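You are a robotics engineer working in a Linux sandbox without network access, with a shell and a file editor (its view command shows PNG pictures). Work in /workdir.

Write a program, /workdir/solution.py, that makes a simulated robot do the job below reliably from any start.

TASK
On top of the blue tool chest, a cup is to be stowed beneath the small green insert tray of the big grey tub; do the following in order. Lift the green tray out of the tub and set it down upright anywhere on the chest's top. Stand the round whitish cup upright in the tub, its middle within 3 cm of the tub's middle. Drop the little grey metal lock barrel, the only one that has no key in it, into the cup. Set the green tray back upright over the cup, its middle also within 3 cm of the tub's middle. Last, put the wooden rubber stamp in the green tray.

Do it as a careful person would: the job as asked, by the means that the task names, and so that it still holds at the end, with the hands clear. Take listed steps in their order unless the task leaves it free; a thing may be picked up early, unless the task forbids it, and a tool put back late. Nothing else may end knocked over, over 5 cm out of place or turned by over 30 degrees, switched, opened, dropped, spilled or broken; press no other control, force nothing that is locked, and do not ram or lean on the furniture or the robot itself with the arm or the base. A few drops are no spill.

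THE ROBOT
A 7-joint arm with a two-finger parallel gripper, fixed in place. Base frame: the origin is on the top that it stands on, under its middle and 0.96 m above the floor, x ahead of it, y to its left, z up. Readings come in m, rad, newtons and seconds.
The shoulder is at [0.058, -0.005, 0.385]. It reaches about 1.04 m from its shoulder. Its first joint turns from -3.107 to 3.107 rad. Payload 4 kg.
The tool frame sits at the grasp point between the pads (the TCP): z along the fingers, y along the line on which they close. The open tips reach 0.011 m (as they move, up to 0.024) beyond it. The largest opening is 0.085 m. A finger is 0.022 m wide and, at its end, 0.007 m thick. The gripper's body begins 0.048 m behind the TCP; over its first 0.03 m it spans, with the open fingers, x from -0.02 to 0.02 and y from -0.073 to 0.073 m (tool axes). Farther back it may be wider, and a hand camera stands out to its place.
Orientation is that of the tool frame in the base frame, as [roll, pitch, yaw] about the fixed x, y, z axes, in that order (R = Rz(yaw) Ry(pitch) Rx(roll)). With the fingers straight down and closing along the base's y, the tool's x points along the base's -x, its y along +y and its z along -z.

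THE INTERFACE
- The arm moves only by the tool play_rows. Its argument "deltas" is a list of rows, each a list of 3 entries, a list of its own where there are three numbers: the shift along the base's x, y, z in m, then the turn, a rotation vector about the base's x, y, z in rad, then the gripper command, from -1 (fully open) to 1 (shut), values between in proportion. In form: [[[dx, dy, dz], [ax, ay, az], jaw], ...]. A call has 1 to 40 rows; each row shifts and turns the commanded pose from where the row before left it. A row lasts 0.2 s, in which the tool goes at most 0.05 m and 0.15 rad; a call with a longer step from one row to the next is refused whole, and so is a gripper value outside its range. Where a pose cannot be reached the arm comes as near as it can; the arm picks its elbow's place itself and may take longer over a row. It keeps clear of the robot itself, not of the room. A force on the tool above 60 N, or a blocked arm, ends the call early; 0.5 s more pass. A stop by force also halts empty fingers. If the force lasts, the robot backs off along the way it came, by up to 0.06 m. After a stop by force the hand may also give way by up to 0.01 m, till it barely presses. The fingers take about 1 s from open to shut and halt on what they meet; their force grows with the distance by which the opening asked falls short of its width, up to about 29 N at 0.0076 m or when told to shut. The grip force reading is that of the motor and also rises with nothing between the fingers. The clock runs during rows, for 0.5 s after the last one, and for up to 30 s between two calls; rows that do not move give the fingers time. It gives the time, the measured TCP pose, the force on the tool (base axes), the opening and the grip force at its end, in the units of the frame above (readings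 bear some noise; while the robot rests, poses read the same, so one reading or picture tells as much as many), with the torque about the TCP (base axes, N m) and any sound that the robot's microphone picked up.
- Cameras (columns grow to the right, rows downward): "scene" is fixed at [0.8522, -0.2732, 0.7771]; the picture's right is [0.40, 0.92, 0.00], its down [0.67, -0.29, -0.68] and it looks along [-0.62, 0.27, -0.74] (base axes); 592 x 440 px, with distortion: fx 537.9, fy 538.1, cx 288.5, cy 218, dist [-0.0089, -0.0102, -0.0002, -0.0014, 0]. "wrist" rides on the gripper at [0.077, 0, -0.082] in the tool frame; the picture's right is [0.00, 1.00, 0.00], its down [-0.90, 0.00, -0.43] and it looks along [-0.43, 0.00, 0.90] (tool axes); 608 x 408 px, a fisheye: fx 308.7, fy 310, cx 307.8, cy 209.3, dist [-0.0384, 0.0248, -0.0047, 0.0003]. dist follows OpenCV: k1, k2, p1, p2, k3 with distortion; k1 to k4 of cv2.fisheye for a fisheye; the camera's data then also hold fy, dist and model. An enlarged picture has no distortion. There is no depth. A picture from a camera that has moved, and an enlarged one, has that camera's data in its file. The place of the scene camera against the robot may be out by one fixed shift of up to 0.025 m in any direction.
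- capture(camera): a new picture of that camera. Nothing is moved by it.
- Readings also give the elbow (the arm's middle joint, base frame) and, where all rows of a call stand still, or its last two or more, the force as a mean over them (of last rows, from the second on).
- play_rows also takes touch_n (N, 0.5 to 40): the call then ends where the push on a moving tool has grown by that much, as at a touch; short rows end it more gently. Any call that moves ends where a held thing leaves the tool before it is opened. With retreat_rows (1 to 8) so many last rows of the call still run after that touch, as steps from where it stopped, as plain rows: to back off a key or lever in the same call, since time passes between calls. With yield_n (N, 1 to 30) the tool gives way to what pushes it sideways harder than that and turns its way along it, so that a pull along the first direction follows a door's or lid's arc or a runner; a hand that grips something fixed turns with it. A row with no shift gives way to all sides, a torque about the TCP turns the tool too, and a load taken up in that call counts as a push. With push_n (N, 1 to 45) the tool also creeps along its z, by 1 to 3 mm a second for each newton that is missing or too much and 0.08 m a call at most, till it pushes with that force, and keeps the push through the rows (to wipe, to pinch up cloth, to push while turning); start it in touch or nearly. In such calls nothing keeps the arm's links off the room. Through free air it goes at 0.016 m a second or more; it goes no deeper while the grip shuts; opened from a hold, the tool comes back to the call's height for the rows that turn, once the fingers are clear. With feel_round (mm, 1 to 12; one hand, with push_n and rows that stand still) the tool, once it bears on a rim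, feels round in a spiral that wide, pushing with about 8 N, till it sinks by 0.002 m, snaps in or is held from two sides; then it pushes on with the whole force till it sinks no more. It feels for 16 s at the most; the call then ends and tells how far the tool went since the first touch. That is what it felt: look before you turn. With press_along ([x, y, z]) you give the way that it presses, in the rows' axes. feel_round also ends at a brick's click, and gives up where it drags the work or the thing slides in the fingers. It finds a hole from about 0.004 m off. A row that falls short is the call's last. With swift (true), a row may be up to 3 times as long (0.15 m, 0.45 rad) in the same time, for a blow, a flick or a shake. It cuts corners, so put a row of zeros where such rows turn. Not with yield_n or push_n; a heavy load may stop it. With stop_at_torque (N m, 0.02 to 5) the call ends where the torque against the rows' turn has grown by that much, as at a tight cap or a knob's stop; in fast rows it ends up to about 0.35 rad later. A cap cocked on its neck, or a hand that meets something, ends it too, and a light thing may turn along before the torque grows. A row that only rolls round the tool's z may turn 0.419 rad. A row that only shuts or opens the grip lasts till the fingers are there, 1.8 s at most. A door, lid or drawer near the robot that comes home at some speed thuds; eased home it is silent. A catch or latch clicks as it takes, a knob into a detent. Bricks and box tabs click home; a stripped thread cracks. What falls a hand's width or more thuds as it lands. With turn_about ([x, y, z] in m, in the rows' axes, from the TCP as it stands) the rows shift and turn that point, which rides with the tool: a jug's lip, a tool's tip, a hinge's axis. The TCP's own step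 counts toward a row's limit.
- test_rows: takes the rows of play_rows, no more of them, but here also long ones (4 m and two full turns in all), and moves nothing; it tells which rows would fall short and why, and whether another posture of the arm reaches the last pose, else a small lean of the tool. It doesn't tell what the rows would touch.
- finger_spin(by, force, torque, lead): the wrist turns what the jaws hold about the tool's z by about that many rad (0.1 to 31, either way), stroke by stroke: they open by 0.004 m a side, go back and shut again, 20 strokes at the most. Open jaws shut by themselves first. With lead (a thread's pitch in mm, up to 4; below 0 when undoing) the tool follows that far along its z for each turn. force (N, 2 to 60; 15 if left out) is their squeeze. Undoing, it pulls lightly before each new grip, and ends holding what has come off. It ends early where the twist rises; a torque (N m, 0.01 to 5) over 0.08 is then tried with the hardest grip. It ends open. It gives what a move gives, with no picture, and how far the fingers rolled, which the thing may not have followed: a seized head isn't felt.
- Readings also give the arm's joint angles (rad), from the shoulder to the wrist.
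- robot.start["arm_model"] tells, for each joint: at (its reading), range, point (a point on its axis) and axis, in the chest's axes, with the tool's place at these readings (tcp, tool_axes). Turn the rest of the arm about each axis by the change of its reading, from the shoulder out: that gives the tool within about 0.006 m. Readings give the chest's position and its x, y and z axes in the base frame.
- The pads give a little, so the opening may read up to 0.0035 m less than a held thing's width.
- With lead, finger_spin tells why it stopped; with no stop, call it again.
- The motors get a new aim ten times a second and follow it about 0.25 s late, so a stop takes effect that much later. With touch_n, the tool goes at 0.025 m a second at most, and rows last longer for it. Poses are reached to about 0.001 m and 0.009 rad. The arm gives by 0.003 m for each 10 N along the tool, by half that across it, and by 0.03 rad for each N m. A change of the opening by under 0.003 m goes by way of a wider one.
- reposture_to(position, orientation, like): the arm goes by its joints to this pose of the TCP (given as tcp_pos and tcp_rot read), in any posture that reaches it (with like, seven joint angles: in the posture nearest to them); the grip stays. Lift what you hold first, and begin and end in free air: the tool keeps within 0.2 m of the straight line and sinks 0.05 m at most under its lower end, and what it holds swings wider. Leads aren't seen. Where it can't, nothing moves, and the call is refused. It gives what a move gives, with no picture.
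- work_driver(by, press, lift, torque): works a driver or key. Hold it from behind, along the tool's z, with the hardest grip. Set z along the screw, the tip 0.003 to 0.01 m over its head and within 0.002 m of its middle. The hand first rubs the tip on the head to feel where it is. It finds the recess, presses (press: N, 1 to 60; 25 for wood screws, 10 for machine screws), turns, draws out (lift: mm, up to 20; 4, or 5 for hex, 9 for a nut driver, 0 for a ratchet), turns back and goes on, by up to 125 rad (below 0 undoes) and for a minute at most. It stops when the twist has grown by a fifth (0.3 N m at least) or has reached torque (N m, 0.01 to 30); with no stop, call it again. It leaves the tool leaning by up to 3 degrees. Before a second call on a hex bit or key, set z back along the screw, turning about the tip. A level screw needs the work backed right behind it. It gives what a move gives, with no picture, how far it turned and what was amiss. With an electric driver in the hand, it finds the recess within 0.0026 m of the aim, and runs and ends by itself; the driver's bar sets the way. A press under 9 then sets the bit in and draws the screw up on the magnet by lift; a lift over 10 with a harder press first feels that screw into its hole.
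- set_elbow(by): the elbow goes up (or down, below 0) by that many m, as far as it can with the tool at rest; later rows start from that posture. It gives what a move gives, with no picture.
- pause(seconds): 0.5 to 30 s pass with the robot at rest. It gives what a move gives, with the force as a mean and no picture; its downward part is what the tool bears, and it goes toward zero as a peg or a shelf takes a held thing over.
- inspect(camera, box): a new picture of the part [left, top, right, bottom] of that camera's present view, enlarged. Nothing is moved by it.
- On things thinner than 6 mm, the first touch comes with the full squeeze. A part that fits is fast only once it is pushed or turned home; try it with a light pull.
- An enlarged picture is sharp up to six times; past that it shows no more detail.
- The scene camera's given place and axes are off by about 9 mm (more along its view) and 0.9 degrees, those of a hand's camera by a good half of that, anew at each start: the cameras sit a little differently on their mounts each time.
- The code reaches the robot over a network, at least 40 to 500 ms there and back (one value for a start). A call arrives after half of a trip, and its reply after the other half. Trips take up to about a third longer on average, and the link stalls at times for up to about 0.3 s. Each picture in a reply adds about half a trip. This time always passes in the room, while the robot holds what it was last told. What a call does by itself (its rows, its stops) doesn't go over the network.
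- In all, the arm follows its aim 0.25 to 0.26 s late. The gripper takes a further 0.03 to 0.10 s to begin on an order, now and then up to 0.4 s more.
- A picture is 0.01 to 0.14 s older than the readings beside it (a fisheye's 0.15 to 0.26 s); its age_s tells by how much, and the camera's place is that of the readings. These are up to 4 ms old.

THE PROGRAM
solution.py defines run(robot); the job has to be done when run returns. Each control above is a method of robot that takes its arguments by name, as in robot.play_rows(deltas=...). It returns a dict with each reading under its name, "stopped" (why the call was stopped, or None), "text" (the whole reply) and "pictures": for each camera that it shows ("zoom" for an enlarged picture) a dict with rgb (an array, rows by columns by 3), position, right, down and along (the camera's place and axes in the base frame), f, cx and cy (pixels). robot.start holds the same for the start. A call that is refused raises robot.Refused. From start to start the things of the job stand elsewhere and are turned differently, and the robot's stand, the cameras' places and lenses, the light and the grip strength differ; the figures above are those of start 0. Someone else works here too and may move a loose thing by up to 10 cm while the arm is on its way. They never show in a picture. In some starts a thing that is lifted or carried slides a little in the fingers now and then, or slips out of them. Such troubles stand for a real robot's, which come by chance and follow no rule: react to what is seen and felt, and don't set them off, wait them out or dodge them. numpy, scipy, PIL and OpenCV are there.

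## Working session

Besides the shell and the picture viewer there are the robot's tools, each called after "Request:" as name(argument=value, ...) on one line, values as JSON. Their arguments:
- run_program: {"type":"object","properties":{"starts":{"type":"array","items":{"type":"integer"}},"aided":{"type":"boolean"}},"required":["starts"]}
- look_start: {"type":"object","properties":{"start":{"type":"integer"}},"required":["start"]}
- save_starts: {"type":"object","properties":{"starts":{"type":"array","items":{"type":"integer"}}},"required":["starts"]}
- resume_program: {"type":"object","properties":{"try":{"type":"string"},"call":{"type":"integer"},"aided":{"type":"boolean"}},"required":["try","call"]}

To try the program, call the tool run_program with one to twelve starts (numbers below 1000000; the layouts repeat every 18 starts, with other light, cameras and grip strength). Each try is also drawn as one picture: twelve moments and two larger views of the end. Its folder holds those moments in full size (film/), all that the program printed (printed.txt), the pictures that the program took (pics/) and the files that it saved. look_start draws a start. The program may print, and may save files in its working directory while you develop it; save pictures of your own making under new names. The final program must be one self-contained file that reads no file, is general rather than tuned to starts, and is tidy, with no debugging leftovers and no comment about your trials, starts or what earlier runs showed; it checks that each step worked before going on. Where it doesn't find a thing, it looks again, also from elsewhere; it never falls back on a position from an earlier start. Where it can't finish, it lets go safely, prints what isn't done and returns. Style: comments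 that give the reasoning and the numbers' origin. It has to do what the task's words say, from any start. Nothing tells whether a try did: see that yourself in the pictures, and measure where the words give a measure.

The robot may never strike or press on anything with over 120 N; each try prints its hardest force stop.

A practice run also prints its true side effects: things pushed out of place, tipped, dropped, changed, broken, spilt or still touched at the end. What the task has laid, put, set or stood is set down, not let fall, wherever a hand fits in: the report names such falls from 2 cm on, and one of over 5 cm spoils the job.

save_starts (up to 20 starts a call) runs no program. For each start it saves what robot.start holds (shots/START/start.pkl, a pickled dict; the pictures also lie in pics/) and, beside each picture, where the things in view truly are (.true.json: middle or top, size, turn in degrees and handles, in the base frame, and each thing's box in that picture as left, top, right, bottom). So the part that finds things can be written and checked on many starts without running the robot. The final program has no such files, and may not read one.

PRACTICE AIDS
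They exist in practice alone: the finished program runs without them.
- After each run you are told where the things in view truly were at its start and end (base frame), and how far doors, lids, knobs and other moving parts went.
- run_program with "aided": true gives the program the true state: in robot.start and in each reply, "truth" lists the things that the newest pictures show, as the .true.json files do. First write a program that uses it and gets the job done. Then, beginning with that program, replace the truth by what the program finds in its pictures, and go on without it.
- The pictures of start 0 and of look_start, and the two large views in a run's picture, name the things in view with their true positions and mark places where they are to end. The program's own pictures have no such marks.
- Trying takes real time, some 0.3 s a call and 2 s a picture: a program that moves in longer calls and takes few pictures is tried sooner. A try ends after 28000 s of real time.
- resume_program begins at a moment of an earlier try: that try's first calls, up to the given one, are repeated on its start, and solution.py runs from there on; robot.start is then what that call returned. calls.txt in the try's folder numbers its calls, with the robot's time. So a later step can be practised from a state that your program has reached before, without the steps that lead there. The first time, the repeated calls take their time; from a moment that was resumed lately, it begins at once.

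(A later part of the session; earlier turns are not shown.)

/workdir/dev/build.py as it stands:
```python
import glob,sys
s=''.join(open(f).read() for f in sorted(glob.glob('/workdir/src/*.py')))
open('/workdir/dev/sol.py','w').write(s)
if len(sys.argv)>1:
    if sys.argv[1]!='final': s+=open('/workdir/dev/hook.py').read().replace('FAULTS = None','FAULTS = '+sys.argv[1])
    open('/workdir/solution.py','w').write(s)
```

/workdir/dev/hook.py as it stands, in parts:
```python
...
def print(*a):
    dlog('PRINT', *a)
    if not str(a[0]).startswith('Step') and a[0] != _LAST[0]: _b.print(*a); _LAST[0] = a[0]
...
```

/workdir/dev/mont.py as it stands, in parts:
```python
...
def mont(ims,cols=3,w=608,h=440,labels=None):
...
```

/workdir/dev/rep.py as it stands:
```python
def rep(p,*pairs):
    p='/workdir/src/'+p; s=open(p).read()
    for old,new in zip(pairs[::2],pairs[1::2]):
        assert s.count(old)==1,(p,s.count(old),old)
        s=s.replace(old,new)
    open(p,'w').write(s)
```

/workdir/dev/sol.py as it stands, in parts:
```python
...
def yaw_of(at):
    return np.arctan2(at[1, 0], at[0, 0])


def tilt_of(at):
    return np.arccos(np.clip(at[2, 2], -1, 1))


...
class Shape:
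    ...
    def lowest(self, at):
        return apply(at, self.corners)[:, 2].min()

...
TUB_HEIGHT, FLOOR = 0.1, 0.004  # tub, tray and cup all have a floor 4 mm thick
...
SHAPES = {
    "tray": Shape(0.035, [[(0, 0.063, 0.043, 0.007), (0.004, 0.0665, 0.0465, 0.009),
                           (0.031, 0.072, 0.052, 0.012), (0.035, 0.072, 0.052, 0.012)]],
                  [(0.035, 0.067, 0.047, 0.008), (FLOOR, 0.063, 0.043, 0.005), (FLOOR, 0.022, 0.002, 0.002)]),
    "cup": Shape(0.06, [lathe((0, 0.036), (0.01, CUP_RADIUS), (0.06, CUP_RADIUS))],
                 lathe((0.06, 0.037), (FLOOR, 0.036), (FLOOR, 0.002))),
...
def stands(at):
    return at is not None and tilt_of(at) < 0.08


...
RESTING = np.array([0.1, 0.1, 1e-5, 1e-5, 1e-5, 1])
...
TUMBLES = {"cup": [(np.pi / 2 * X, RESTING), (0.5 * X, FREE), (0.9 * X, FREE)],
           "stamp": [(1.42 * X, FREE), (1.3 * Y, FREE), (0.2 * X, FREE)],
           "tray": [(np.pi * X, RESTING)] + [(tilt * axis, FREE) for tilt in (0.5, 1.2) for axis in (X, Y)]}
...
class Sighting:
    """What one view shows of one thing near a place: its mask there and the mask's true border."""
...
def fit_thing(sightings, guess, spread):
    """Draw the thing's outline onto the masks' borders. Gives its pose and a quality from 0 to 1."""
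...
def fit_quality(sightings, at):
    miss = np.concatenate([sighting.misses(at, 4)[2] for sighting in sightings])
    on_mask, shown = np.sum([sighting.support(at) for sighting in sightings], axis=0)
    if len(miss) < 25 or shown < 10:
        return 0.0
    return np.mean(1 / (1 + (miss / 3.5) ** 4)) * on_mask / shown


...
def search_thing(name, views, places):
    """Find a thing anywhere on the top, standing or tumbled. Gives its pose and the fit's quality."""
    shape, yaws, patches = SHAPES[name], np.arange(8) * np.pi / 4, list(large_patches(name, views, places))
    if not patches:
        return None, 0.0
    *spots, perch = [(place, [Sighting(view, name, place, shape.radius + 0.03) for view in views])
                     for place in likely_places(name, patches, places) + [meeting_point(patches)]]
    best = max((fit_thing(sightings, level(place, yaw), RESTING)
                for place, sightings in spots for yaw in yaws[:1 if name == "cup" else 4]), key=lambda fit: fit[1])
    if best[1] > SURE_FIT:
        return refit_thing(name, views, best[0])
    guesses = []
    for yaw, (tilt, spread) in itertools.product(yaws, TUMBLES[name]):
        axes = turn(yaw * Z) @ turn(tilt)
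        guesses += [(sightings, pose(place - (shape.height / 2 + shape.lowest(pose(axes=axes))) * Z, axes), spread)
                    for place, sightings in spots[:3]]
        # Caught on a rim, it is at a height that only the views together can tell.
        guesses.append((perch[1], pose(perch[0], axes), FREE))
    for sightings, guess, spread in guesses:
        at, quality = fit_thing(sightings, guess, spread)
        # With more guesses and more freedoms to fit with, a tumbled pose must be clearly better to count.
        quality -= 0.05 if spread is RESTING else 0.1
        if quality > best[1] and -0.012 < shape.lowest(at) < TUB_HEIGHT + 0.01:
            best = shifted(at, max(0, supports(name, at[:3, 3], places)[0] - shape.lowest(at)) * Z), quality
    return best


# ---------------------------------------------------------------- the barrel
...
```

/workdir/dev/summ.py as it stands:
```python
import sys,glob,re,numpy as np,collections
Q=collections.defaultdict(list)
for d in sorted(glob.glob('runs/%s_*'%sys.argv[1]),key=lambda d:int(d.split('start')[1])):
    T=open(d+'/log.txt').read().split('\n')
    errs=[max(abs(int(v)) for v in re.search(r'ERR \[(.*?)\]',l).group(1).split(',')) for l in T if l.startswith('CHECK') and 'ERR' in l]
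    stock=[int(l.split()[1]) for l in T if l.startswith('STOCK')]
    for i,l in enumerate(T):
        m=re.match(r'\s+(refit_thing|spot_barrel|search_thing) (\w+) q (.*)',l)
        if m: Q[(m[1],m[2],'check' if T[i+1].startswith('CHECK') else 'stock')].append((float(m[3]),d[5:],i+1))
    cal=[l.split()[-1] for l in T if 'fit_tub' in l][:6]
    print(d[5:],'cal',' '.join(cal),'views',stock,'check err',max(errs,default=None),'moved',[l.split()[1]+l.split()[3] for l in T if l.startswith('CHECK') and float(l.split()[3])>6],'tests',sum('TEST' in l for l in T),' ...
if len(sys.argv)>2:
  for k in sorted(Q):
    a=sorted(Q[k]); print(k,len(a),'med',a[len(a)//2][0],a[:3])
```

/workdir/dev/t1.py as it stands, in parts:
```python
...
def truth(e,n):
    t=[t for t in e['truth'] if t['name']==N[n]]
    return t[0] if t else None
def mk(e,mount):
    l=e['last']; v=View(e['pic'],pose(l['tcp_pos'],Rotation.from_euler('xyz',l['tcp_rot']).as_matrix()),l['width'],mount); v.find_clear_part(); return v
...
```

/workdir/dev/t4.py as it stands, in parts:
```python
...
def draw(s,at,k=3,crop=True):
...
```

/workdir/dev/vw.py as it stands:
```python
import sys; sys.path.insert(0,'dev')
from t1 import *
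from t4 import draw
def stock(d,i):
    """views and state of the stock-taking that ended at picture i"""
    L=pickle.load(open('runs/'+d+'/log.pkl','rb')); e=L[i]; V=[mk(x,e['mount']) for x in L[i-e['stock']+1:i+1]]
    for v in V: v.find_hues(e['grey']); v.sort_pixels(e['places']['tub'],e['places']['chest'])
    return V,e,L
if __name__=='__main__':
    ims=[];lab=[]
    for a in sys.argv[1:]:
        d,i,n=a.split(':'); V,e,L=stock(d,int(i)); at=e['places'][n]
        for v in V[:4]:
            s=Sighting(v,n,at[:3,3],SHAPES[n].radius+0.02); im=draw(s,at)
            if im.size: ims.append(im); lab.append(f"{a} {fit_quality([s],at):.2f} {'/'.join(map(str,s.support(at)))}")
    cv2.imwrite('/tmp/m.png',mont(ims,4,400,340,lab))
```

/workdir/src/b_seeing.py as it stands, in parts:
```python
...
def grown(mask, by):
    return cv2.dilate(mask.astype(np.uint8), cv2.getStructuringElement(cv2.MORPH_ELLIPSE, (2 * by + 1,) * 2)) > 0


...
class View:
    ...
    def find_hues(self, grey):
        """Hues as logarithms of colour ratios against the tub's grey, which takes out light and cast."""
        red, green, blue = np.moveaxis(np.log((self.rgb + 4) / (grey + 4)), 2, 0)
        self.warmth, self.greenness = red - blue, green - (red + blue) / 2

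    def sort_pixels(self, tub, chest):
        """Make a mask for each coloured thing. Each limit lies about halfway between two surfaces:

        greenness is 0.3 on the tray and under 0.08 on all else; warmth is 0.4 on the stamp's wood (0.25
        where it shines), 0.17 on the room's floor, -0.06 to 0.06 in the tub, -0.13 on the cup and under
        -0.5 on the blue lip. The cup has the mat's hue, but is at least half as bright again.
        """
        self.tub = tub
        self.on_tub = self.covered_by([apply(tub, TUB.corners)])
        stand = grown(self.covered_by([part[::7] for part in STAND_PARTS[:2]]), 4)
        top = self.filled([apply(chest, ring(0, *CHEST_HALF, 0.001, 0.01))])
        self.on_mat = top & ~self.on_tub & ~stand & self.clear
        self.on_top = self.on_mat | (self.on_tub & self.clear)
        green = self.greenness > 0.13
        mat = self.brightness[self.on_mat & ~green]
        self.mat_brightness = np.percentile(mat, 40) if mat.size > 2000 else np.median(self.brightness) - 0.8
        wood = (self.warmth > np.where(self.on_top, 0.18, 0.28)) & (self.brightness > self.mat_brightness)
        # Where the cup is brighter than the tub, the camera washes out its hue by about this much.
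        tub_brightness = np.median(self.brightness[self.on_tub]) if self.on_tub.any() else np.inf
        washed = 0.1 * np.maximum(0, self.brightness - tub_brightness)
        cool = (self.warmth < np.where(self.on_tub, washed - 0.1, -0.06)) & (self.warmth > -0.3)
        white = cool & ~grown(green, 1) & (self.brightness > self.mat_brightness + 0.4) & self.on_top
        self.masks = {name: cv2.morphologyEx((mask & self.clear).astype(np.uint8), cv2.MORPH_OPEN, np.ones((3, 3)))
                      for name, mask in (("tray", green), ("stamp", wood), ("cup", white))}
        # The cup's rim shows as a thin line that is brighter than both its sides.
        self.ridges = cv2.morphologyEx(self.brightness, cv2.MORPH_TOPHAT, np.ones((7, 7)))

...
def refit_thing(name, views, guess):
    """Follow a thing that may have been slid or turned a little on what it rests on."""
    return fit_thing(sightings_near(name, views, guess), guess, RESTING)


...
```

View /tmp/m.png

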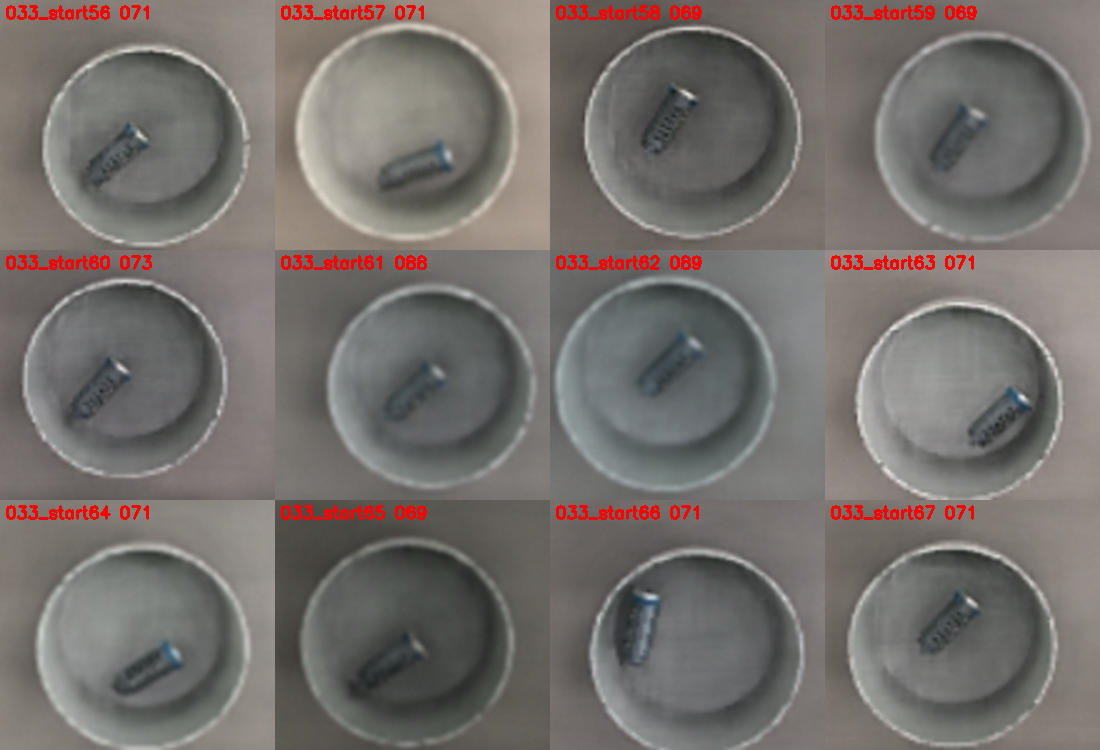

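View /workdir/runs/033_start61/film.png

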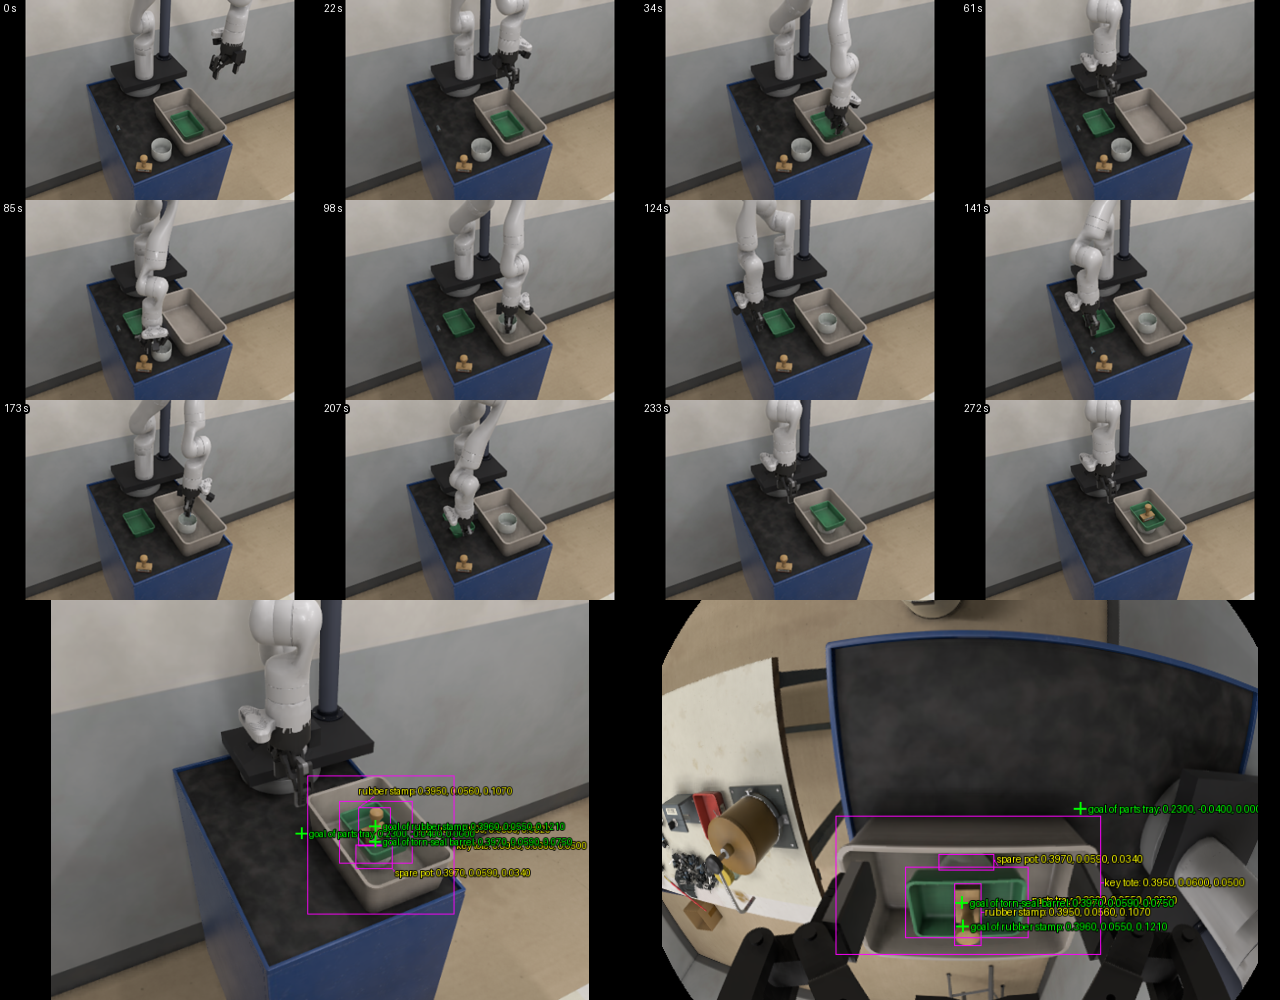

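```bash
cd /workdir && export OMP_NUM_THREADS=1 && sed -n 1,62p runs/033_start61/log.txt | cut -c1-170 | grep -v "picture\|rows"; python3 dev/vw.py 033_start61:7:tray 033_start61:11:tray; python3 dev/summ.py 033 q | cut -c1-200
```

```text
    fit_tub  q 0.98
    fit_tub  q 0.96
    fit_tub  q 0.98
    refit_thing tray q 1.00
    search_thing tray q 1.00
    refit_thing cup q 0.90
    search_thing cup q 0.90
    refit_thing stamp q 0.95
    search_thing stamp q 0.95
    spot_barrel chest q 0.74
STOCK 4 views 2.0s found ['barrel', 'cup', 'stamp', 'tray'] chest
      tub [0.395, 0.058, 0.05] yaw 0 tilt 0 
      tray [0.395, 0.059, 0.022] yaw -0 tilt 0 
      cup [0.482, -0.111, 0.03] yaw -14 tilt 0 
      stamp [0.515, -0.203, 0.039] yaw 57 tilt 0 
      barrel [0.269, -0.222, 0.007] yaw 174 tilt 90 
MOUNT [-0.0025 -0.0014 -0.0035 -0.0022 -0.0055 -0.0013] chest [0.233, -0.04, 0.0] yaw 0 tilt 0
PRINT Step: set the tray down on the chest.
PLAN tray aside 0.2s grip [0.462, 0.059, 0.035] yaw 90 tilt 180 open 0.03 cost 0.44 goal [0.29, -0.13, 0.018] yaw 0 tilt 0 tool [0.358, -0.13, 0.031] yaw 90 tilt 173
    refit_thing tray q 1.00
CHECK tray moved 1.3 [0.396, 0.059, 0.022] yaw 0 tilt 0 
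    refit_thing tray q 1.00
CHECK tray moved 1.3 [0.396, 0.058, 0.022] yaw 0 tilt 0 
    fit_tub  q 0.96
    refit_thing tray q 0.80
    search_thing tray q 0.88
    refit_thing cup q 0.86
    refit_thing stamp q 0.93
    spot_barrel chest q 0.57
STOCK 2 views 1.5s found ['barrel', 'cup', 'stamp', 'tray'] chest
      tub [0.395, 0.058, 0.05] yaw 0 tilt 0 
      tray [0.29, -0.132, 0.025] yaw -179 tilt 4 
      cup [0.481, -0.11, 0.03] yaw -16 tilt 0 
      stamp [0.514, -0.202, 0.039] yaw 59 tilt 0 
      barrel [0.268, -0.222, 0.007] yaw 174 tilt 90 
PRINT Step: stand the cup in the tub.
PLAN cup into_tub 0.1s grip [0.47, -0.147, 0.054] yaw -16 tilt 180 open 0.03 cost 0.01 goal [0.395, 0.058, 0.034] yaw 60 tilt 0 tool [0.429, 0.039, 0.058] yaw 60 tilt 180
    refit_thing cup q 0.90
033_start56 cal 0.99 0.99 1.00 0.99 1.00 1.00 views [4, 2, 2, 2, 2, 2] check err None moved [] tests 0 thud 0
033_start57 cal 0.44 0.86 0.41 0.86 0.35 0.92 views [4, 2, 2, 2, 2, 2] check err None moved [] tests 0 thud 0
033_start58 cal 1.00 0.99 0.99 0.98 0.99 0.99 views [4, 2, 2, 2, 2, 2] check err None moved [] tests 0 thud 0
033_start59 cal 1.00 0.98 0.99 0.96 1.00 0.99 views [4, 2, 2, 2, 2, 2] check err None moved [] tests 0 thud 0
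033_start60 cal 0.98 0.99 0.99 0.99 1.00 1.00 views [4, 2, 2, 2, 2, 2] check err None moved [] tests 0 thud 0
033_start61 cal 0.98 0.96 0.98 0.96 0.97 0.97 views [4, 2, 2, 2, 2, 2, 2] check err None moved [] tests 0 thud 0
033_start62 cal 0.86 0.86 0.44 0.86 0.43 0.92 views [4, 2, 4, 2, 2, 2, 2, 2] check err None moved ['tray66.8'] tests 0 thud 0
033_start63 cal 1.00 0.99 0.99 0.99 0.99 0.98 views [4, 2, 2, 2, 2, 2] check err None moved [] tests 0 thud 0
033_start64 cal 0.88 0.88 0.87 0.88 0.43 0.94 views [4, 2, 2, 2, 2, 2] check err None moved [] tests 0 thud 0
033_start65 cal 0.91 0.94 0.94 0.94 0.95 0.96 views [4, 2, 2, 2, 2, 2] check err None moved [] tests 0 thud 0
033_start66 cal 1.00 0.98 0.99 0.98 0.99 0.98 views [4, 2, 2, 2, 2, 2] check err None moved [] tests 0 thud 0
033_start67 cal 1.00 0.99 0.99 0.97 0.99 0.99 views [4, 2, 2, 2, 2, 2] check err None moved [] tests 0 thud 0
('refit_thing', 'cup', 'check') 24 med 0.93 [(0.9, '033_start57', 65), (0.9, '033_start57', 69), (0.9, '033_start59', 61)]
('refit_thing', 'cup', 'stock') 51 med 0.97 [(0.86, '033_start58', 48), (0.86, '033_start61', 49), (0.9, '033_start57', 52)]
('refit_thing', 'stamp', 'check') 24 med 0.93 [(0.84, '033_start57', 160), (0.84, '033_start59', 155), (0.85, '033_start58', 156)]
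('refit_thing', 'stamp', 'stock') 75 med 0.95 [(0.83, '033_start59', 16), (0.86, '033_start59', 49), (0.88, '033_start62', 49)]
('refit_thing', 'tray', 'check') 50 med 0.99 [(0.66, '033_start61', 161), (0.76, '033_start62', 38), (0.78, '033_start61', 157)]
('refit_thing', 'tray', 'stock') 75 med 0.98 [(0.8, '033_start61', 47), (0.8, '033_start65', 78), (0.81, '033_start62', 124)]
('search_thing', 'cup', 'stock') 12 med 0.94 [(0.9, '033_start61', 15), (0.9, '033_start62', 19), (0.91, '033_start57', 19)]
('search_thing', 'stamp', 'stock') 12 med 0.95 [(0.83, '033_start59', 17), (0.88, '033_start63', 18), (0.91, '033_start62', 21)]
('search_thing', 'tray', 'stock') 13 med 1.0 [(0.88, '033_start61', 48), (0.99, '033_start59', 13), (0.99, '033_start62', 17)]
('spot_barrel', 'chest', 'check') 25 med 0.58 [(0.46, '033_start60', 99), (0.54, '033_start56', 97), (0.54, '033_start64', 100)]
('spot_barrel', 'chest', 'stock') 40 med 0.66 [(0.14, '033_start60', 115), (0.57, '033_start61', 51), (0.57, '033_start61', 82)]
('spot_barrel', 'cup', 'stock') 12 med 0.48 [(0.43, '033_start64', 116), (0.44, '033_start61', 146), (0.45, '033_start60', 117)]
('spot_barrel', 'tray', 'stock') 3 med 0.17 [(0.17, '033_start60', 52), (0.17, '033_start60', 116), (0.18, '033_start60', 84)]
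```

View /tmp/m.png

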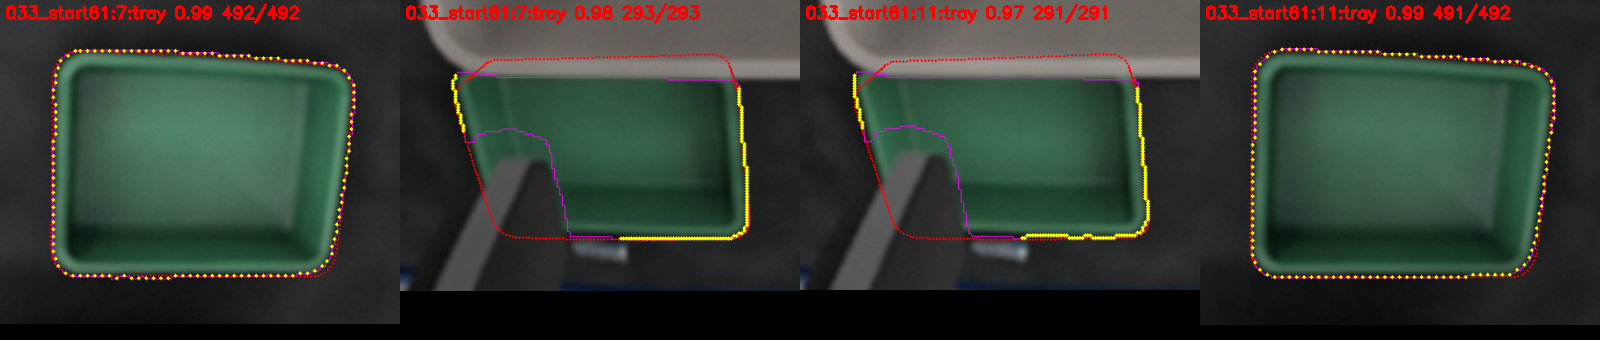

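```bash
cd /workdir && export OMP_NUM_THREADS=1 && python3 - <<'E'
import sys; sys.path.insert(0,'dev')
from rep import rep
rep('b_seeing.py',
'''    guesses = []
    for yaw, (tilt, spread) in itertools.product(yaws, TUMBLES[name]):
''',
'''    upright, guesses = best[0], []
    for yaw, (tilt, spread) in itertools.product(yaws, TUMBLES[name]):
''',
'''        quality -= 0.05 if spread is RESTING else 0.1
        if quality > best[1] and -0.012 < shape.lowest(at) < TUB_HEIGHT + 0.01:
''',
'''        quality -= 0.05 if spread is RESTING else 0.1
        # One that ends up next to the upright pose has only soaked up the camera's error.
        if stands(at) and np.linalg.norm((at - upright)[:3, 3]) < 0.012:
            continue
        if quality > best[1] and -0.012 < shape.lowest(at) < TUB_HEIGHT + 0.01:
''')
E
python3 dev/build.py && cat > dev/reg4.py <<'E'
"""Force the tumbled search on standing things in saved looks; list where a tumbled pose wins."""
import sys,glob; sys.path.insert(0,'dev')
from vw import *
import sol
sol.SURE_FIT=2; n=0; name=sys.argv[1]; k=int(sys.argv[2])
for d in sorted(sum([glob.glob('runs/%s*'%a) for a in sys.argv[3:]],[])):
    d=d[5:]; L=pickle.load(open('runs/'+d+'/log.pkl','rb'))
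    i=[i for i,e in enumerate(L) if 'stock' in e][k]
    V,e,_=stock(d,i); at,q=sol.search_thing(name,V,e['places']); n+=1
    print(d[4:],'q %.2f'%q,'z %.3f tilt %.1f'%(at[2,3],np.degrees(tilt_of(at))),'' if stands(at) else '<<<<',flush=True)
E
(python3 dev/reg4.py tray 1 032_ > /tmp/a.txt &  python3 dev/reg4.py tray 1 033_ > /tmp/b.txt; wait); paste /tmp/a.txt /tmp/b.txt
```

```text
start44 q 0.90 z 0.025 tilt 4.8 <<<<	start56 q 0.89 z 0.024 tilt 4.6 <<<<
start45 q 0.89 z 0.024 tilt 4.7 <<<<	start57 q 0.89 z 0.024 tilt 6.2 <<<<
start46 q 0.89 z 0.025 tilt 4.9 <<<<	start58 q 0.90 z 0.018 tilt 0.0 
start47 q 0.90 z 0.025 tilt 4.9 <<<<	start59 q 0.89 z 0.025 tilt 7.0 <<<<
start48 q 0.89 z 0.024 tilt 5.9 <<<<	start60 q 0.89 z 0.026 tilt 5.9 <<<<
start49 q 0.89 z 0.024 tilt 4.6 <<<<	start61 q 0.88 z 0.026 tilt 5.1 <<<<
start50 q 0.88 z 0.024 tilt 5.0 <<<<	start62 q 1.00 z 0.022 tilt 0.0 
start51 q 0.89 z 0.027 tilt 5.7 <<<<	start63 q 0.91 z 0.018 tilt 0.0 
start52 q 0.89 z 0.025 tilt 6.6 <<<<	start64 q 0.89 z 0.025 tilt 4.9 <<<<
start53 q 0.89 z 0.026 tilt 7.3 <<<<	start65 q 0.90 z 0.026 tilt 5.6 <<<<
start54 q 0.89 z 0.024 tilt 4.6 <<<<	start66 q 0.90 z 0.024 tilt 4.8 <<<<
start55 q 1.00 z 0.022 tilt 0.0 	start67 q 0.90 z 0.024 tilt 5.0 <<<<
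```

```bash
cd /workdir && export OMP_NUM_THREADS=1 && python3 - <<'E'
import sys; sys.path.insert(0,'dev')
from vw import *
ims=[];lab=[]
for d in ('032_start48','033_start65'):
    L=pickle.load(open('runs/'+d+'/log.pkl','rb')); i=[i for i,e in enumerate(L) if 'stock' in e][1]
    V,e,_=stock(d,i); at=e['places']['tray']; print(np.round(at[:3,3],4))
    for v in V:
        s=Sighting(v,'tray',at[:3,3],SHAPES['tray'].radius+0.02); a1,q1=fit_thing([s],at,RESTING)
        print('  alone',np.round(a1[:3,3],4),round(np.degrees(yaw_of(a1)),1),round(q1,2),'cam',np.round(v.place,3))
        ims.append(draw(s,at)); lab.append(f"{d} {fit_quality([s],at):.2f}")
cv2.imwrite('/tmp/m.png',mont(ims,2,640,440,lab))
E
```

```text
[ 0.3226 -0.1342  0.0175]
  alone [ 0.3216 -0.1334  0.0175] 0.7 0.86 cam [ 0.392 -0.212  0.365]
  alone [ 0.323  -0.1352  0.0175] 0.1 0.96 cam [0.397 0.108 0.366]
[ 0.3223 -0.0816  0.0175]
  alone [ 0.3216 -0.0806  0.0175] 0.3 0.79 cam [ 0.391 -0.17   0.357]
  alone [ 0.3225 -0.0843  0.0175] 0.4 0.92 cam [0.397 0.157 0.358]
```

View /tmp/m.png

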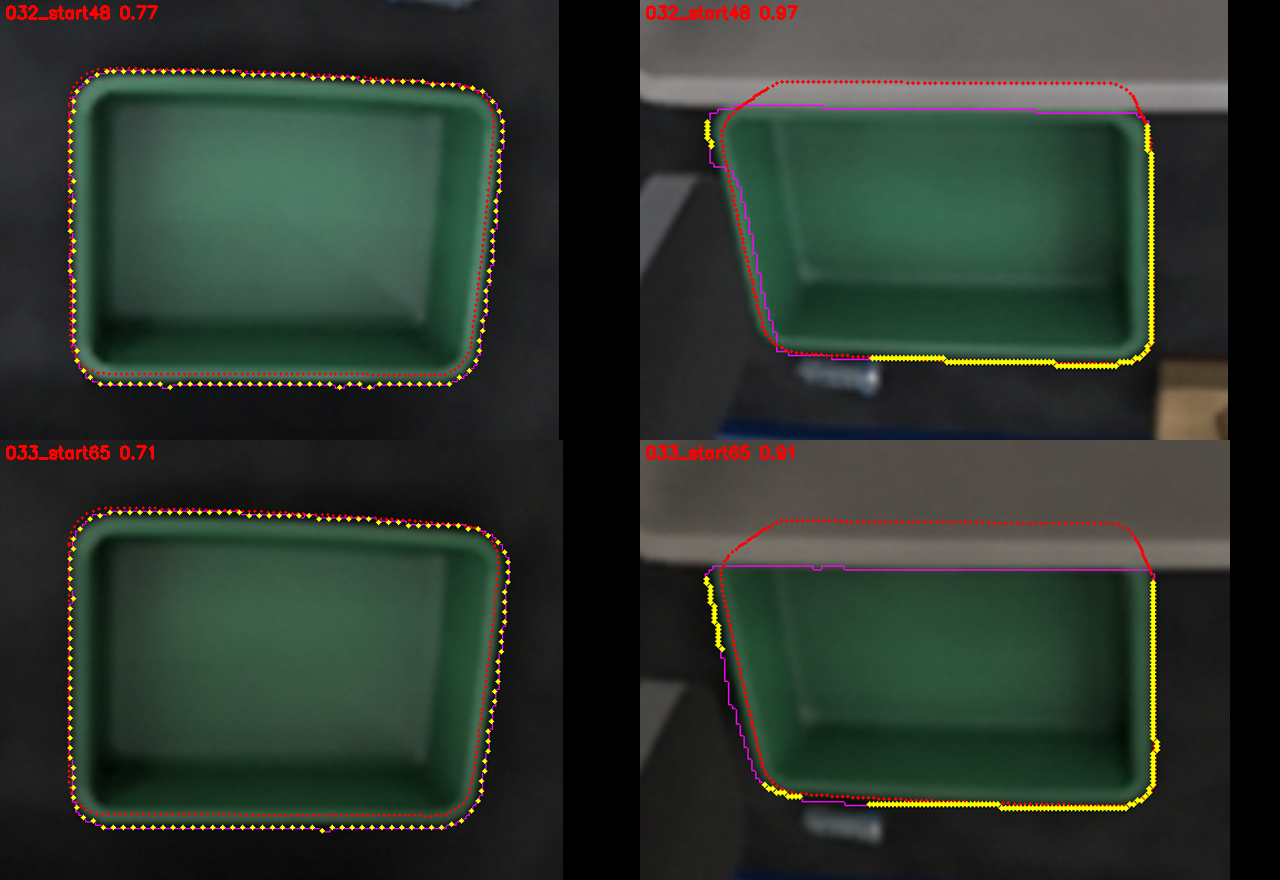

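```bash
cd /workdir && export OMP_NUM_THREADS=1 && cat > dev/reg5.py <<'E'
"""Refit the tray in all saved looks of some runs: quality by where it stands, and error where truth is there."""
import sys,glob,collections; sys.path.insert(0,'dev')
from vw import *
R=collections.defaultdict(list)
for d in sorted(sum([glob.glob('runs/%s*'%a) for a in sys.argv[1:]],[])):
    d=d[5:]; L=pickle.load(open('runs/'+d+'/log.pkl','rb')); e=None; seen=collections.Counter()
    for i,x in enumerate(L):
        if 'stock' in x:
            V,e,_=stock(d,i); kind='look'
        elif e is not None and x['pic']['position'][2]<0.27 and abs(x['last']['width']-0.03)<0.002 and np.linalg.norm(np.array(x['last']['tcp_pos'])[:2]-e['places']['tray'][:2,3])<0.085:
            v=mk(x,e['mount']); v.find_hues(e['grey']); v.sort_pixels(e['places']['tub'],e['places']['chest']); V=[v]; kind='close'
        else: continue
        b=e['places']['tray']; key=(kind,'%.3f'%b[2,3])
        if not stands(b) or (kind=='look' and seen[key]>0): continue
        seen[key]+=1; at,q=refit_thing('tray',V,b); t=truth(x,'tray') if x['truth'] else None
        R[key].append((round(q,2),None if not t else np.linalg.norm(at[:2,3]-t['centre'][:2])*1000))
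for k,a in sorted(R.items()):
    q=sorted(x[0] for x in a); er=[x[1] for x in a if x[1] is not None]
    print(k,len(a),'q low',q[:3],'med',q[len(q)//2],'err med %.1f max %.1f'%(np.median(er),max(er)) if er else '')
E
echo BEFORE; python3 dev/reg5.py 033_ > /tmp/a.txt & python3 dev/reg5.py 030_ > /tmp/b.txt; wait; cat /tmp/a.txt /tmp/b.txt
python3 - <<'E'
import sys; sys.path.insert(0,'dev')
from rep import rep
rep('b_seeing.py',
'''        self.masks = {name: cv2.morphologyEx((mask & self.clear).astype(np.uint8), cv2.MORPH_OPEN, np.ones((3, 3)))
''',
'''        # Blur tints the dark mat some 2 pixels out from the tray; the true edge is where half its green is left.
        strength = self.greenness * np.exp(self.brightness)
        green &= ~grown(~green, 2) | (strength > 0.5 * cv2.dilate(strength, np.ones((5, 5))))
        self.masks = {name: cv2.morphologyEx((mask & self.clear).astype(np.uint8), cv2.MORPH_OPEN, np.ones((3, 3)))
''')
E
python3 dev/build.py; echo AFTER;  python3 dev/reg5.py 033_ > /tmp/a.txt & python3 dev/reg5.py 030_ > /tmp/b.txt; wait; cat /tmp/a.txt /tmp/b.txt
(python3 dev/reg4.py tray 1 032_ > /tmp/a.txt &  python3 dev/reg4.py tray 1 033_ > /tmp/b.txt; wait); paste /tmp/a.txt /tmp/b.txt
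```

```text
BEFORE
('close', '0.018') 22 q low [np.float64(0.8), np.float64(0.85), np.float64(0.86)] med 0.93 
('close', '0.022') 26 q low [np.float64(0.8), np.float64(0.99), np.float64(0.99)] med 1.0 
('close', '0.025') 1 q low [np.float64(0.66)] med 0.66 
('look', '0.018') 11 q low [np.float64(0.81), np.float64(0.81), np.float64(0.82)] med 0.85 
('look', '0.022') 12 q low [np.float64(0.99), np.float64(0.99), np.float64(1.0)] med 1.0 
('look', '0.025') 1 q low [np.float64(0.98)] med 0.98 
('look', '0.082') 12 q low [np.float64(0.98), np.float64(0.98), np.float64(0.98)] med 0.99 
('close', '0.018') 28 q low [np.float64(0.87), np.float64(0.88), np.float64(0.88)] med 0.94 err med 1.6 max 2.6
('close', '0.022') 16 q low [np.float64(1.0), np.float64(1.0), np.float64(1.0)] med 1.0 err med 1.7 max 2.3
('close', '0.082') 4 q low [np.float64(0.92), np.float64(0.93), np.float64(1.0)] med 1.0 err med 1.6 max 2.5
('look', '0.018') 8 q low [np.float64(0.85), np.float64(0.86), np.float64(0.87)] med 0.89 err med 3.2 max 4.4
('look', '0.022') 8 q low [np.float64(1.0), np.float64(1.0), np.float64(1.0)] med 1.0 err med 1.3 max 1.5
('look', '0.082') 7 q low [np.float64(0.85), np.float64(0.86), np.float64(0.89)] med 0.93 err med 1.0 max 1.9
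AFTER
('close', '0.018') 22 q low [np.float64(1.0), np.float64(1.0), np.float64(1.0)] med 1.0 
('close', '0.022') 26 q low [np.float64(0.52), np.float64(0.97), np.float64(0.98)] med 1.0 
('close', '0.025') 1 q low [np.float64(0.64)] med 0.64 
('look', '0.018') 11 q low [np.float64(1.0), np.float64(1.0), np.float64(1.0)] med 1.0 
('look', '0.022') 12 q low [np.float64(0.94), np.float64(1.0), np.float64(1.0)] med 1.0 
('look', '0.025') 1 q low [np.float64(0.93)] med 0.93 
('look', '0.082') 12 q low [np.float64(0.98), np.float64(0.99), np.float64(0.99)] med 0.99 
('close', '0.018') 28 q low [np.float64(1.0), np.float64(1.0), np.float64(1.0)] med 1.0 err med 1.3 max 2.0
('close', '0.022') 16 q low [np.float64(0.99), np.float64(0.99), np.float64(1.0)] med 1.0 err med 1.7 max 2.8
('close', '0.082') 4 q low [np.float64(0.91), np.float64(0.93), np.float64(1.0)] med 1.0 err med 1.5 max 2.5
('look', '0.018') 8 q low [np.float64(0.98), np.float64(0.99), np.float64(1.0)] med 1.0 err med 1.7 max 2.0
('look', '0.022') 8 q low [np.float64(0.93), np.float64(0.97), np.float64(0.97)] med 1.0 err med 1.1 max 1.4
('look', '0.082') 7 q low [np.float64(0.85), np.float64(0.85), np.float64(0.87)] med 0.92 err med 1.1 max 1.6
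start44 q 1.00 z 0.018 tilt 0.0 	start56 q 1.00 z 0.018 tilt 0.0 
start45 q 1.00 z 0.018 tilt 0.0 	start57 q 1.00 z 0.018 tilt 0.0 
start46 q 1.00 z 0.018 tilt 0.0 	start58 q 1.00 z 0.018 tilt 0.0 
start47 q 1.00 z 0.018 tilt 0.0 	start59 q 1.00 z 0.018 tilt 0.0 
start48 q 1.00 z 0.018 tilt 0.0 	start60 q 1.00 z 0.018 tilt 0.0 
start49 q 1.00 z 0.018 tilt 0.0 	start61 q 1.00 z 0.018 tilt 0.0 
start50 q 1.00 z 0.018 tilt 0.0 	start62 q 1.00 z 0.022 tilt 0.0 
start51 q 1.00 z 0.018 tilt 0.0 	start63 q 1.00 z 0.018 tilt 0.0 
start52 q 1.00 z 0.018 tilt 0.0 	start64 q 1.00 z 0.018 tilt 0.0 
start53 q 1.00 z 0.018 tilt 0.0 	start65 q 1.00 z 0.018 tilt 0.0 
start54 q 1.00 z 0.018 tilt 0.0 	start66 q 1.00 z 0.018 tilt 0.0 
start55 q 1.00 z 0.022 tilt 0.0 	start67 q 1.00 z 0.018 tilt 0.0 
```

```bash
cd /workdir && export OMP_NUM_THREADS=1 && python3 - <<'E'
import sys; sys.path.insert(0,'dev')
from rep import rep
rep('b_seeing.py',
'''    upright, guesses = best[0], []
''','''    guesses = []
''',
'''        # One that ends up next to the upright pose has only soaked up the camera's error.
        if stands(at) and np.linalg.norm((at - upright)[:3, 3]) < 0.012:
            continue
''','')
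E
python3 dev/build.py
(python3 dev/reg4.py cup 1 032_ 033_ > /tmp/a.txt &  python3 dev/reg4.py stamp 1 032_ 033_ > /tmp/b.txt; wait); paste /tmp/a.txt /tmp/b.txt | cut -c6-
python3 - <<'E' > /tmp/list.txt
import sys,glob,pickle; sys.path.insert(0,'dev')
from vw import *
for d in sorted(glob.glob('runs/02[0-9]*')+glob.glob('runs/03[01]*')):
    try: L=pickle.load(open(d+'/log.pkl','rb'))
    except Exception: continue
    last=None
    for i,e in enumerate(L):
        if e.get('stock')==4 and e['truth']:
            t=[truth(x,'tray') for x in L[i-3:i+1] if truth(x,'tray')]
            if t and t[-1]['tilt']>4 and t[-1]['tilt']!=last: last=t[-1]['tilt']; print(f'{d[5:]}:{i}')
E
python3 dev/reg3.py tray $(cat /tmp/list.txt) | cut -c1-110
```

```text
44 q 0.78 z 0.030 tilt 0.0 	start44 q 0.89 z 0.039 tilt 0.0 
45 q 0.92 z 0.030 tilt 0.0 	start45 q 0.91 z 0.039 tilt 0.0 
46 q 0.90 z 0.030 tilt 0.0 	start46 q 0.95 z 0.039 tilt 0.0 
47 q 0.96 z 0.030 tilt 0.0 	start47 q 0.98 z 0.039 tilt 0.0 
48 q 0.93 z 0.030 tilt 0.0 	start48 q 0.99 z 0.039 tilt 0.0 
49 q 0.95 z 0.030 tilt 0.0 	start49 q 0.99 z 0.039 tilt 0.0 
50 q 0.96 z 0.030 tilt 0.0 	start50 q 0.94 z 0.039 tilt 0.0 
51 q 0.93 z 0.030 tilt 0.0 	start51 q 0.93 z 0.039 tilt 0.0 
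52 q 0.91 z 0.030 tilt 0.0 	start52 q 0.95 z 0.039 tilt 0.0 
53 q 0.89 z 0.030 tilt 0.0 	start53 q 0.99 z 0.039 tilt 0.0 
54 q 0.93 z 0.030 tilt 0.0 	start54 q 0.91 z 0.039 tilt 0.0 
55 q 0.96 z 0.030 tilt 0.0 	start55 q 0.92 z 0.039 tilt 0.0 
56 q 0.97 z 0.030 tilt 0.0 	start56 q 0.91 z 0.039 tilt 0.0 
57 q 0.91 z 0.030 tilt 0.0 	start57 q 0.96 z 0.039 tilt 0.0 
58 q 0.83 z 0.030 tilt 0.0 	start58 q 0.95 z 0.039 tilt 0.0 
59 q 0.96 z 0.030 tilt 0.0 	start59 q 0.87 z 0.039 tilt 0.0 
60 q 0.95 z 0.030 tilt 0.0 	start60 q 0.91 z 0.039 tilt 0.0 
61 q 0.87 z 0.030 tilt 0.0 	start61 q 0.93 z 0.039 tilt 0.0 
62 q 0.92 z 0.030 tilt 0.0 	start62 q 0.88 z 0.039 tilt 0.0 
63 q 0.97 z 0.030 tilt 0.0 	start63 q 0.91 z 0.039 tilt 0.0 
64 q 0.93 z 0.030 tilt 0.0 	start64 q 0.94 z 0.039 tilt 0.0 
65 q 0.91 z 0.030 tilt 0.0 	start65 q 0.97 z 0.039 tilt 0.0 
66 q 0.93 z 0.030 tilt 0.0 	start66 q 0.99 z 0.039 tilt 0.0 
67 q 0.96 z 0.030 tilt 0.0 	start67 q 0.99 z 0.039 tilt 0.0 
030_start10:21 2 true 180.0 32 got q 0.79 [0.0, -8.0, 13.0] yaw -2 tilt 133 | ['0.89 t133 a87', '0.87 t35 a-91
030_start10:21 4 true 180.0 32 got q 0.78 [1.0, 1.0, 0.0] yaw -0 tilt 34 | ['0.88 t34 a-91', '0.75 t138 a84', 
030_start6:27 2 true 173.0 31 got q 0.89 [1.0, 0.0, 0.0] yaw -6 tilt 32 | ['0.99 t32 a89', '0.77 t139 a-92', '
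030_start6:27 4 true 173.0 31 got q 0.89 [1.0, 0.0, 0.0] yaw -6 tilt 31 | ['0.99 t31 a89', '0.74 t143 a-88', '
031_start0:21 2 true -160.0 83 got q 0.90 [1.0, -1.0, 2.0] yaw 20 tilt 84 | ['1.00 t84 a-70', '0.89 t95 a111',
031_start0:21 4 true -160.0 83 got q 0.90 [1.0, -1.0, 2.0] yaw 20 tilt 84 | ['1.00 t84 a-70', '0.85 t94 a110',
031_start15:31 2 true 148.0 21 got q 0.88 [1.0, -1.0, 1.0] yaw 149 tilt 21 | ['0.98 t21 a94', '0.67 t156 a-90'
031_start15:31 4 true 148.0 21 got q 0.86 [1.0, -1.0, 1.0] yaw 149 tilt 22 | ['0.96 t22 a90', '0.74 t157 a-91'
031_start5:33 2 true 180.0 26 got q 0.85 [0.0, 1.0, 1.0] yaw 180 tilt 26 | ['0.95 t26 a90', '0.87 t143 a-75', 
031_start5:33 4 true 180.0 26 got q 0.82 [0.0, 2.0, 2.0] yaw -180 tilt 26 | ['0.92 t26 a92', '0.81 t145 a-73',
```

```bash
cd /workdir && python3 dev/build.py final && awk 'length>120{print FILENAME": "FNR": "length}' solution.py; grep -c "hook\|pickle\|open(" solution.py; wc -l solution.py; md5sum solution.py
```

```text
1
1588 solution.py
7dd94c4265dc463ad77a432df55b1f96  solution.py
```

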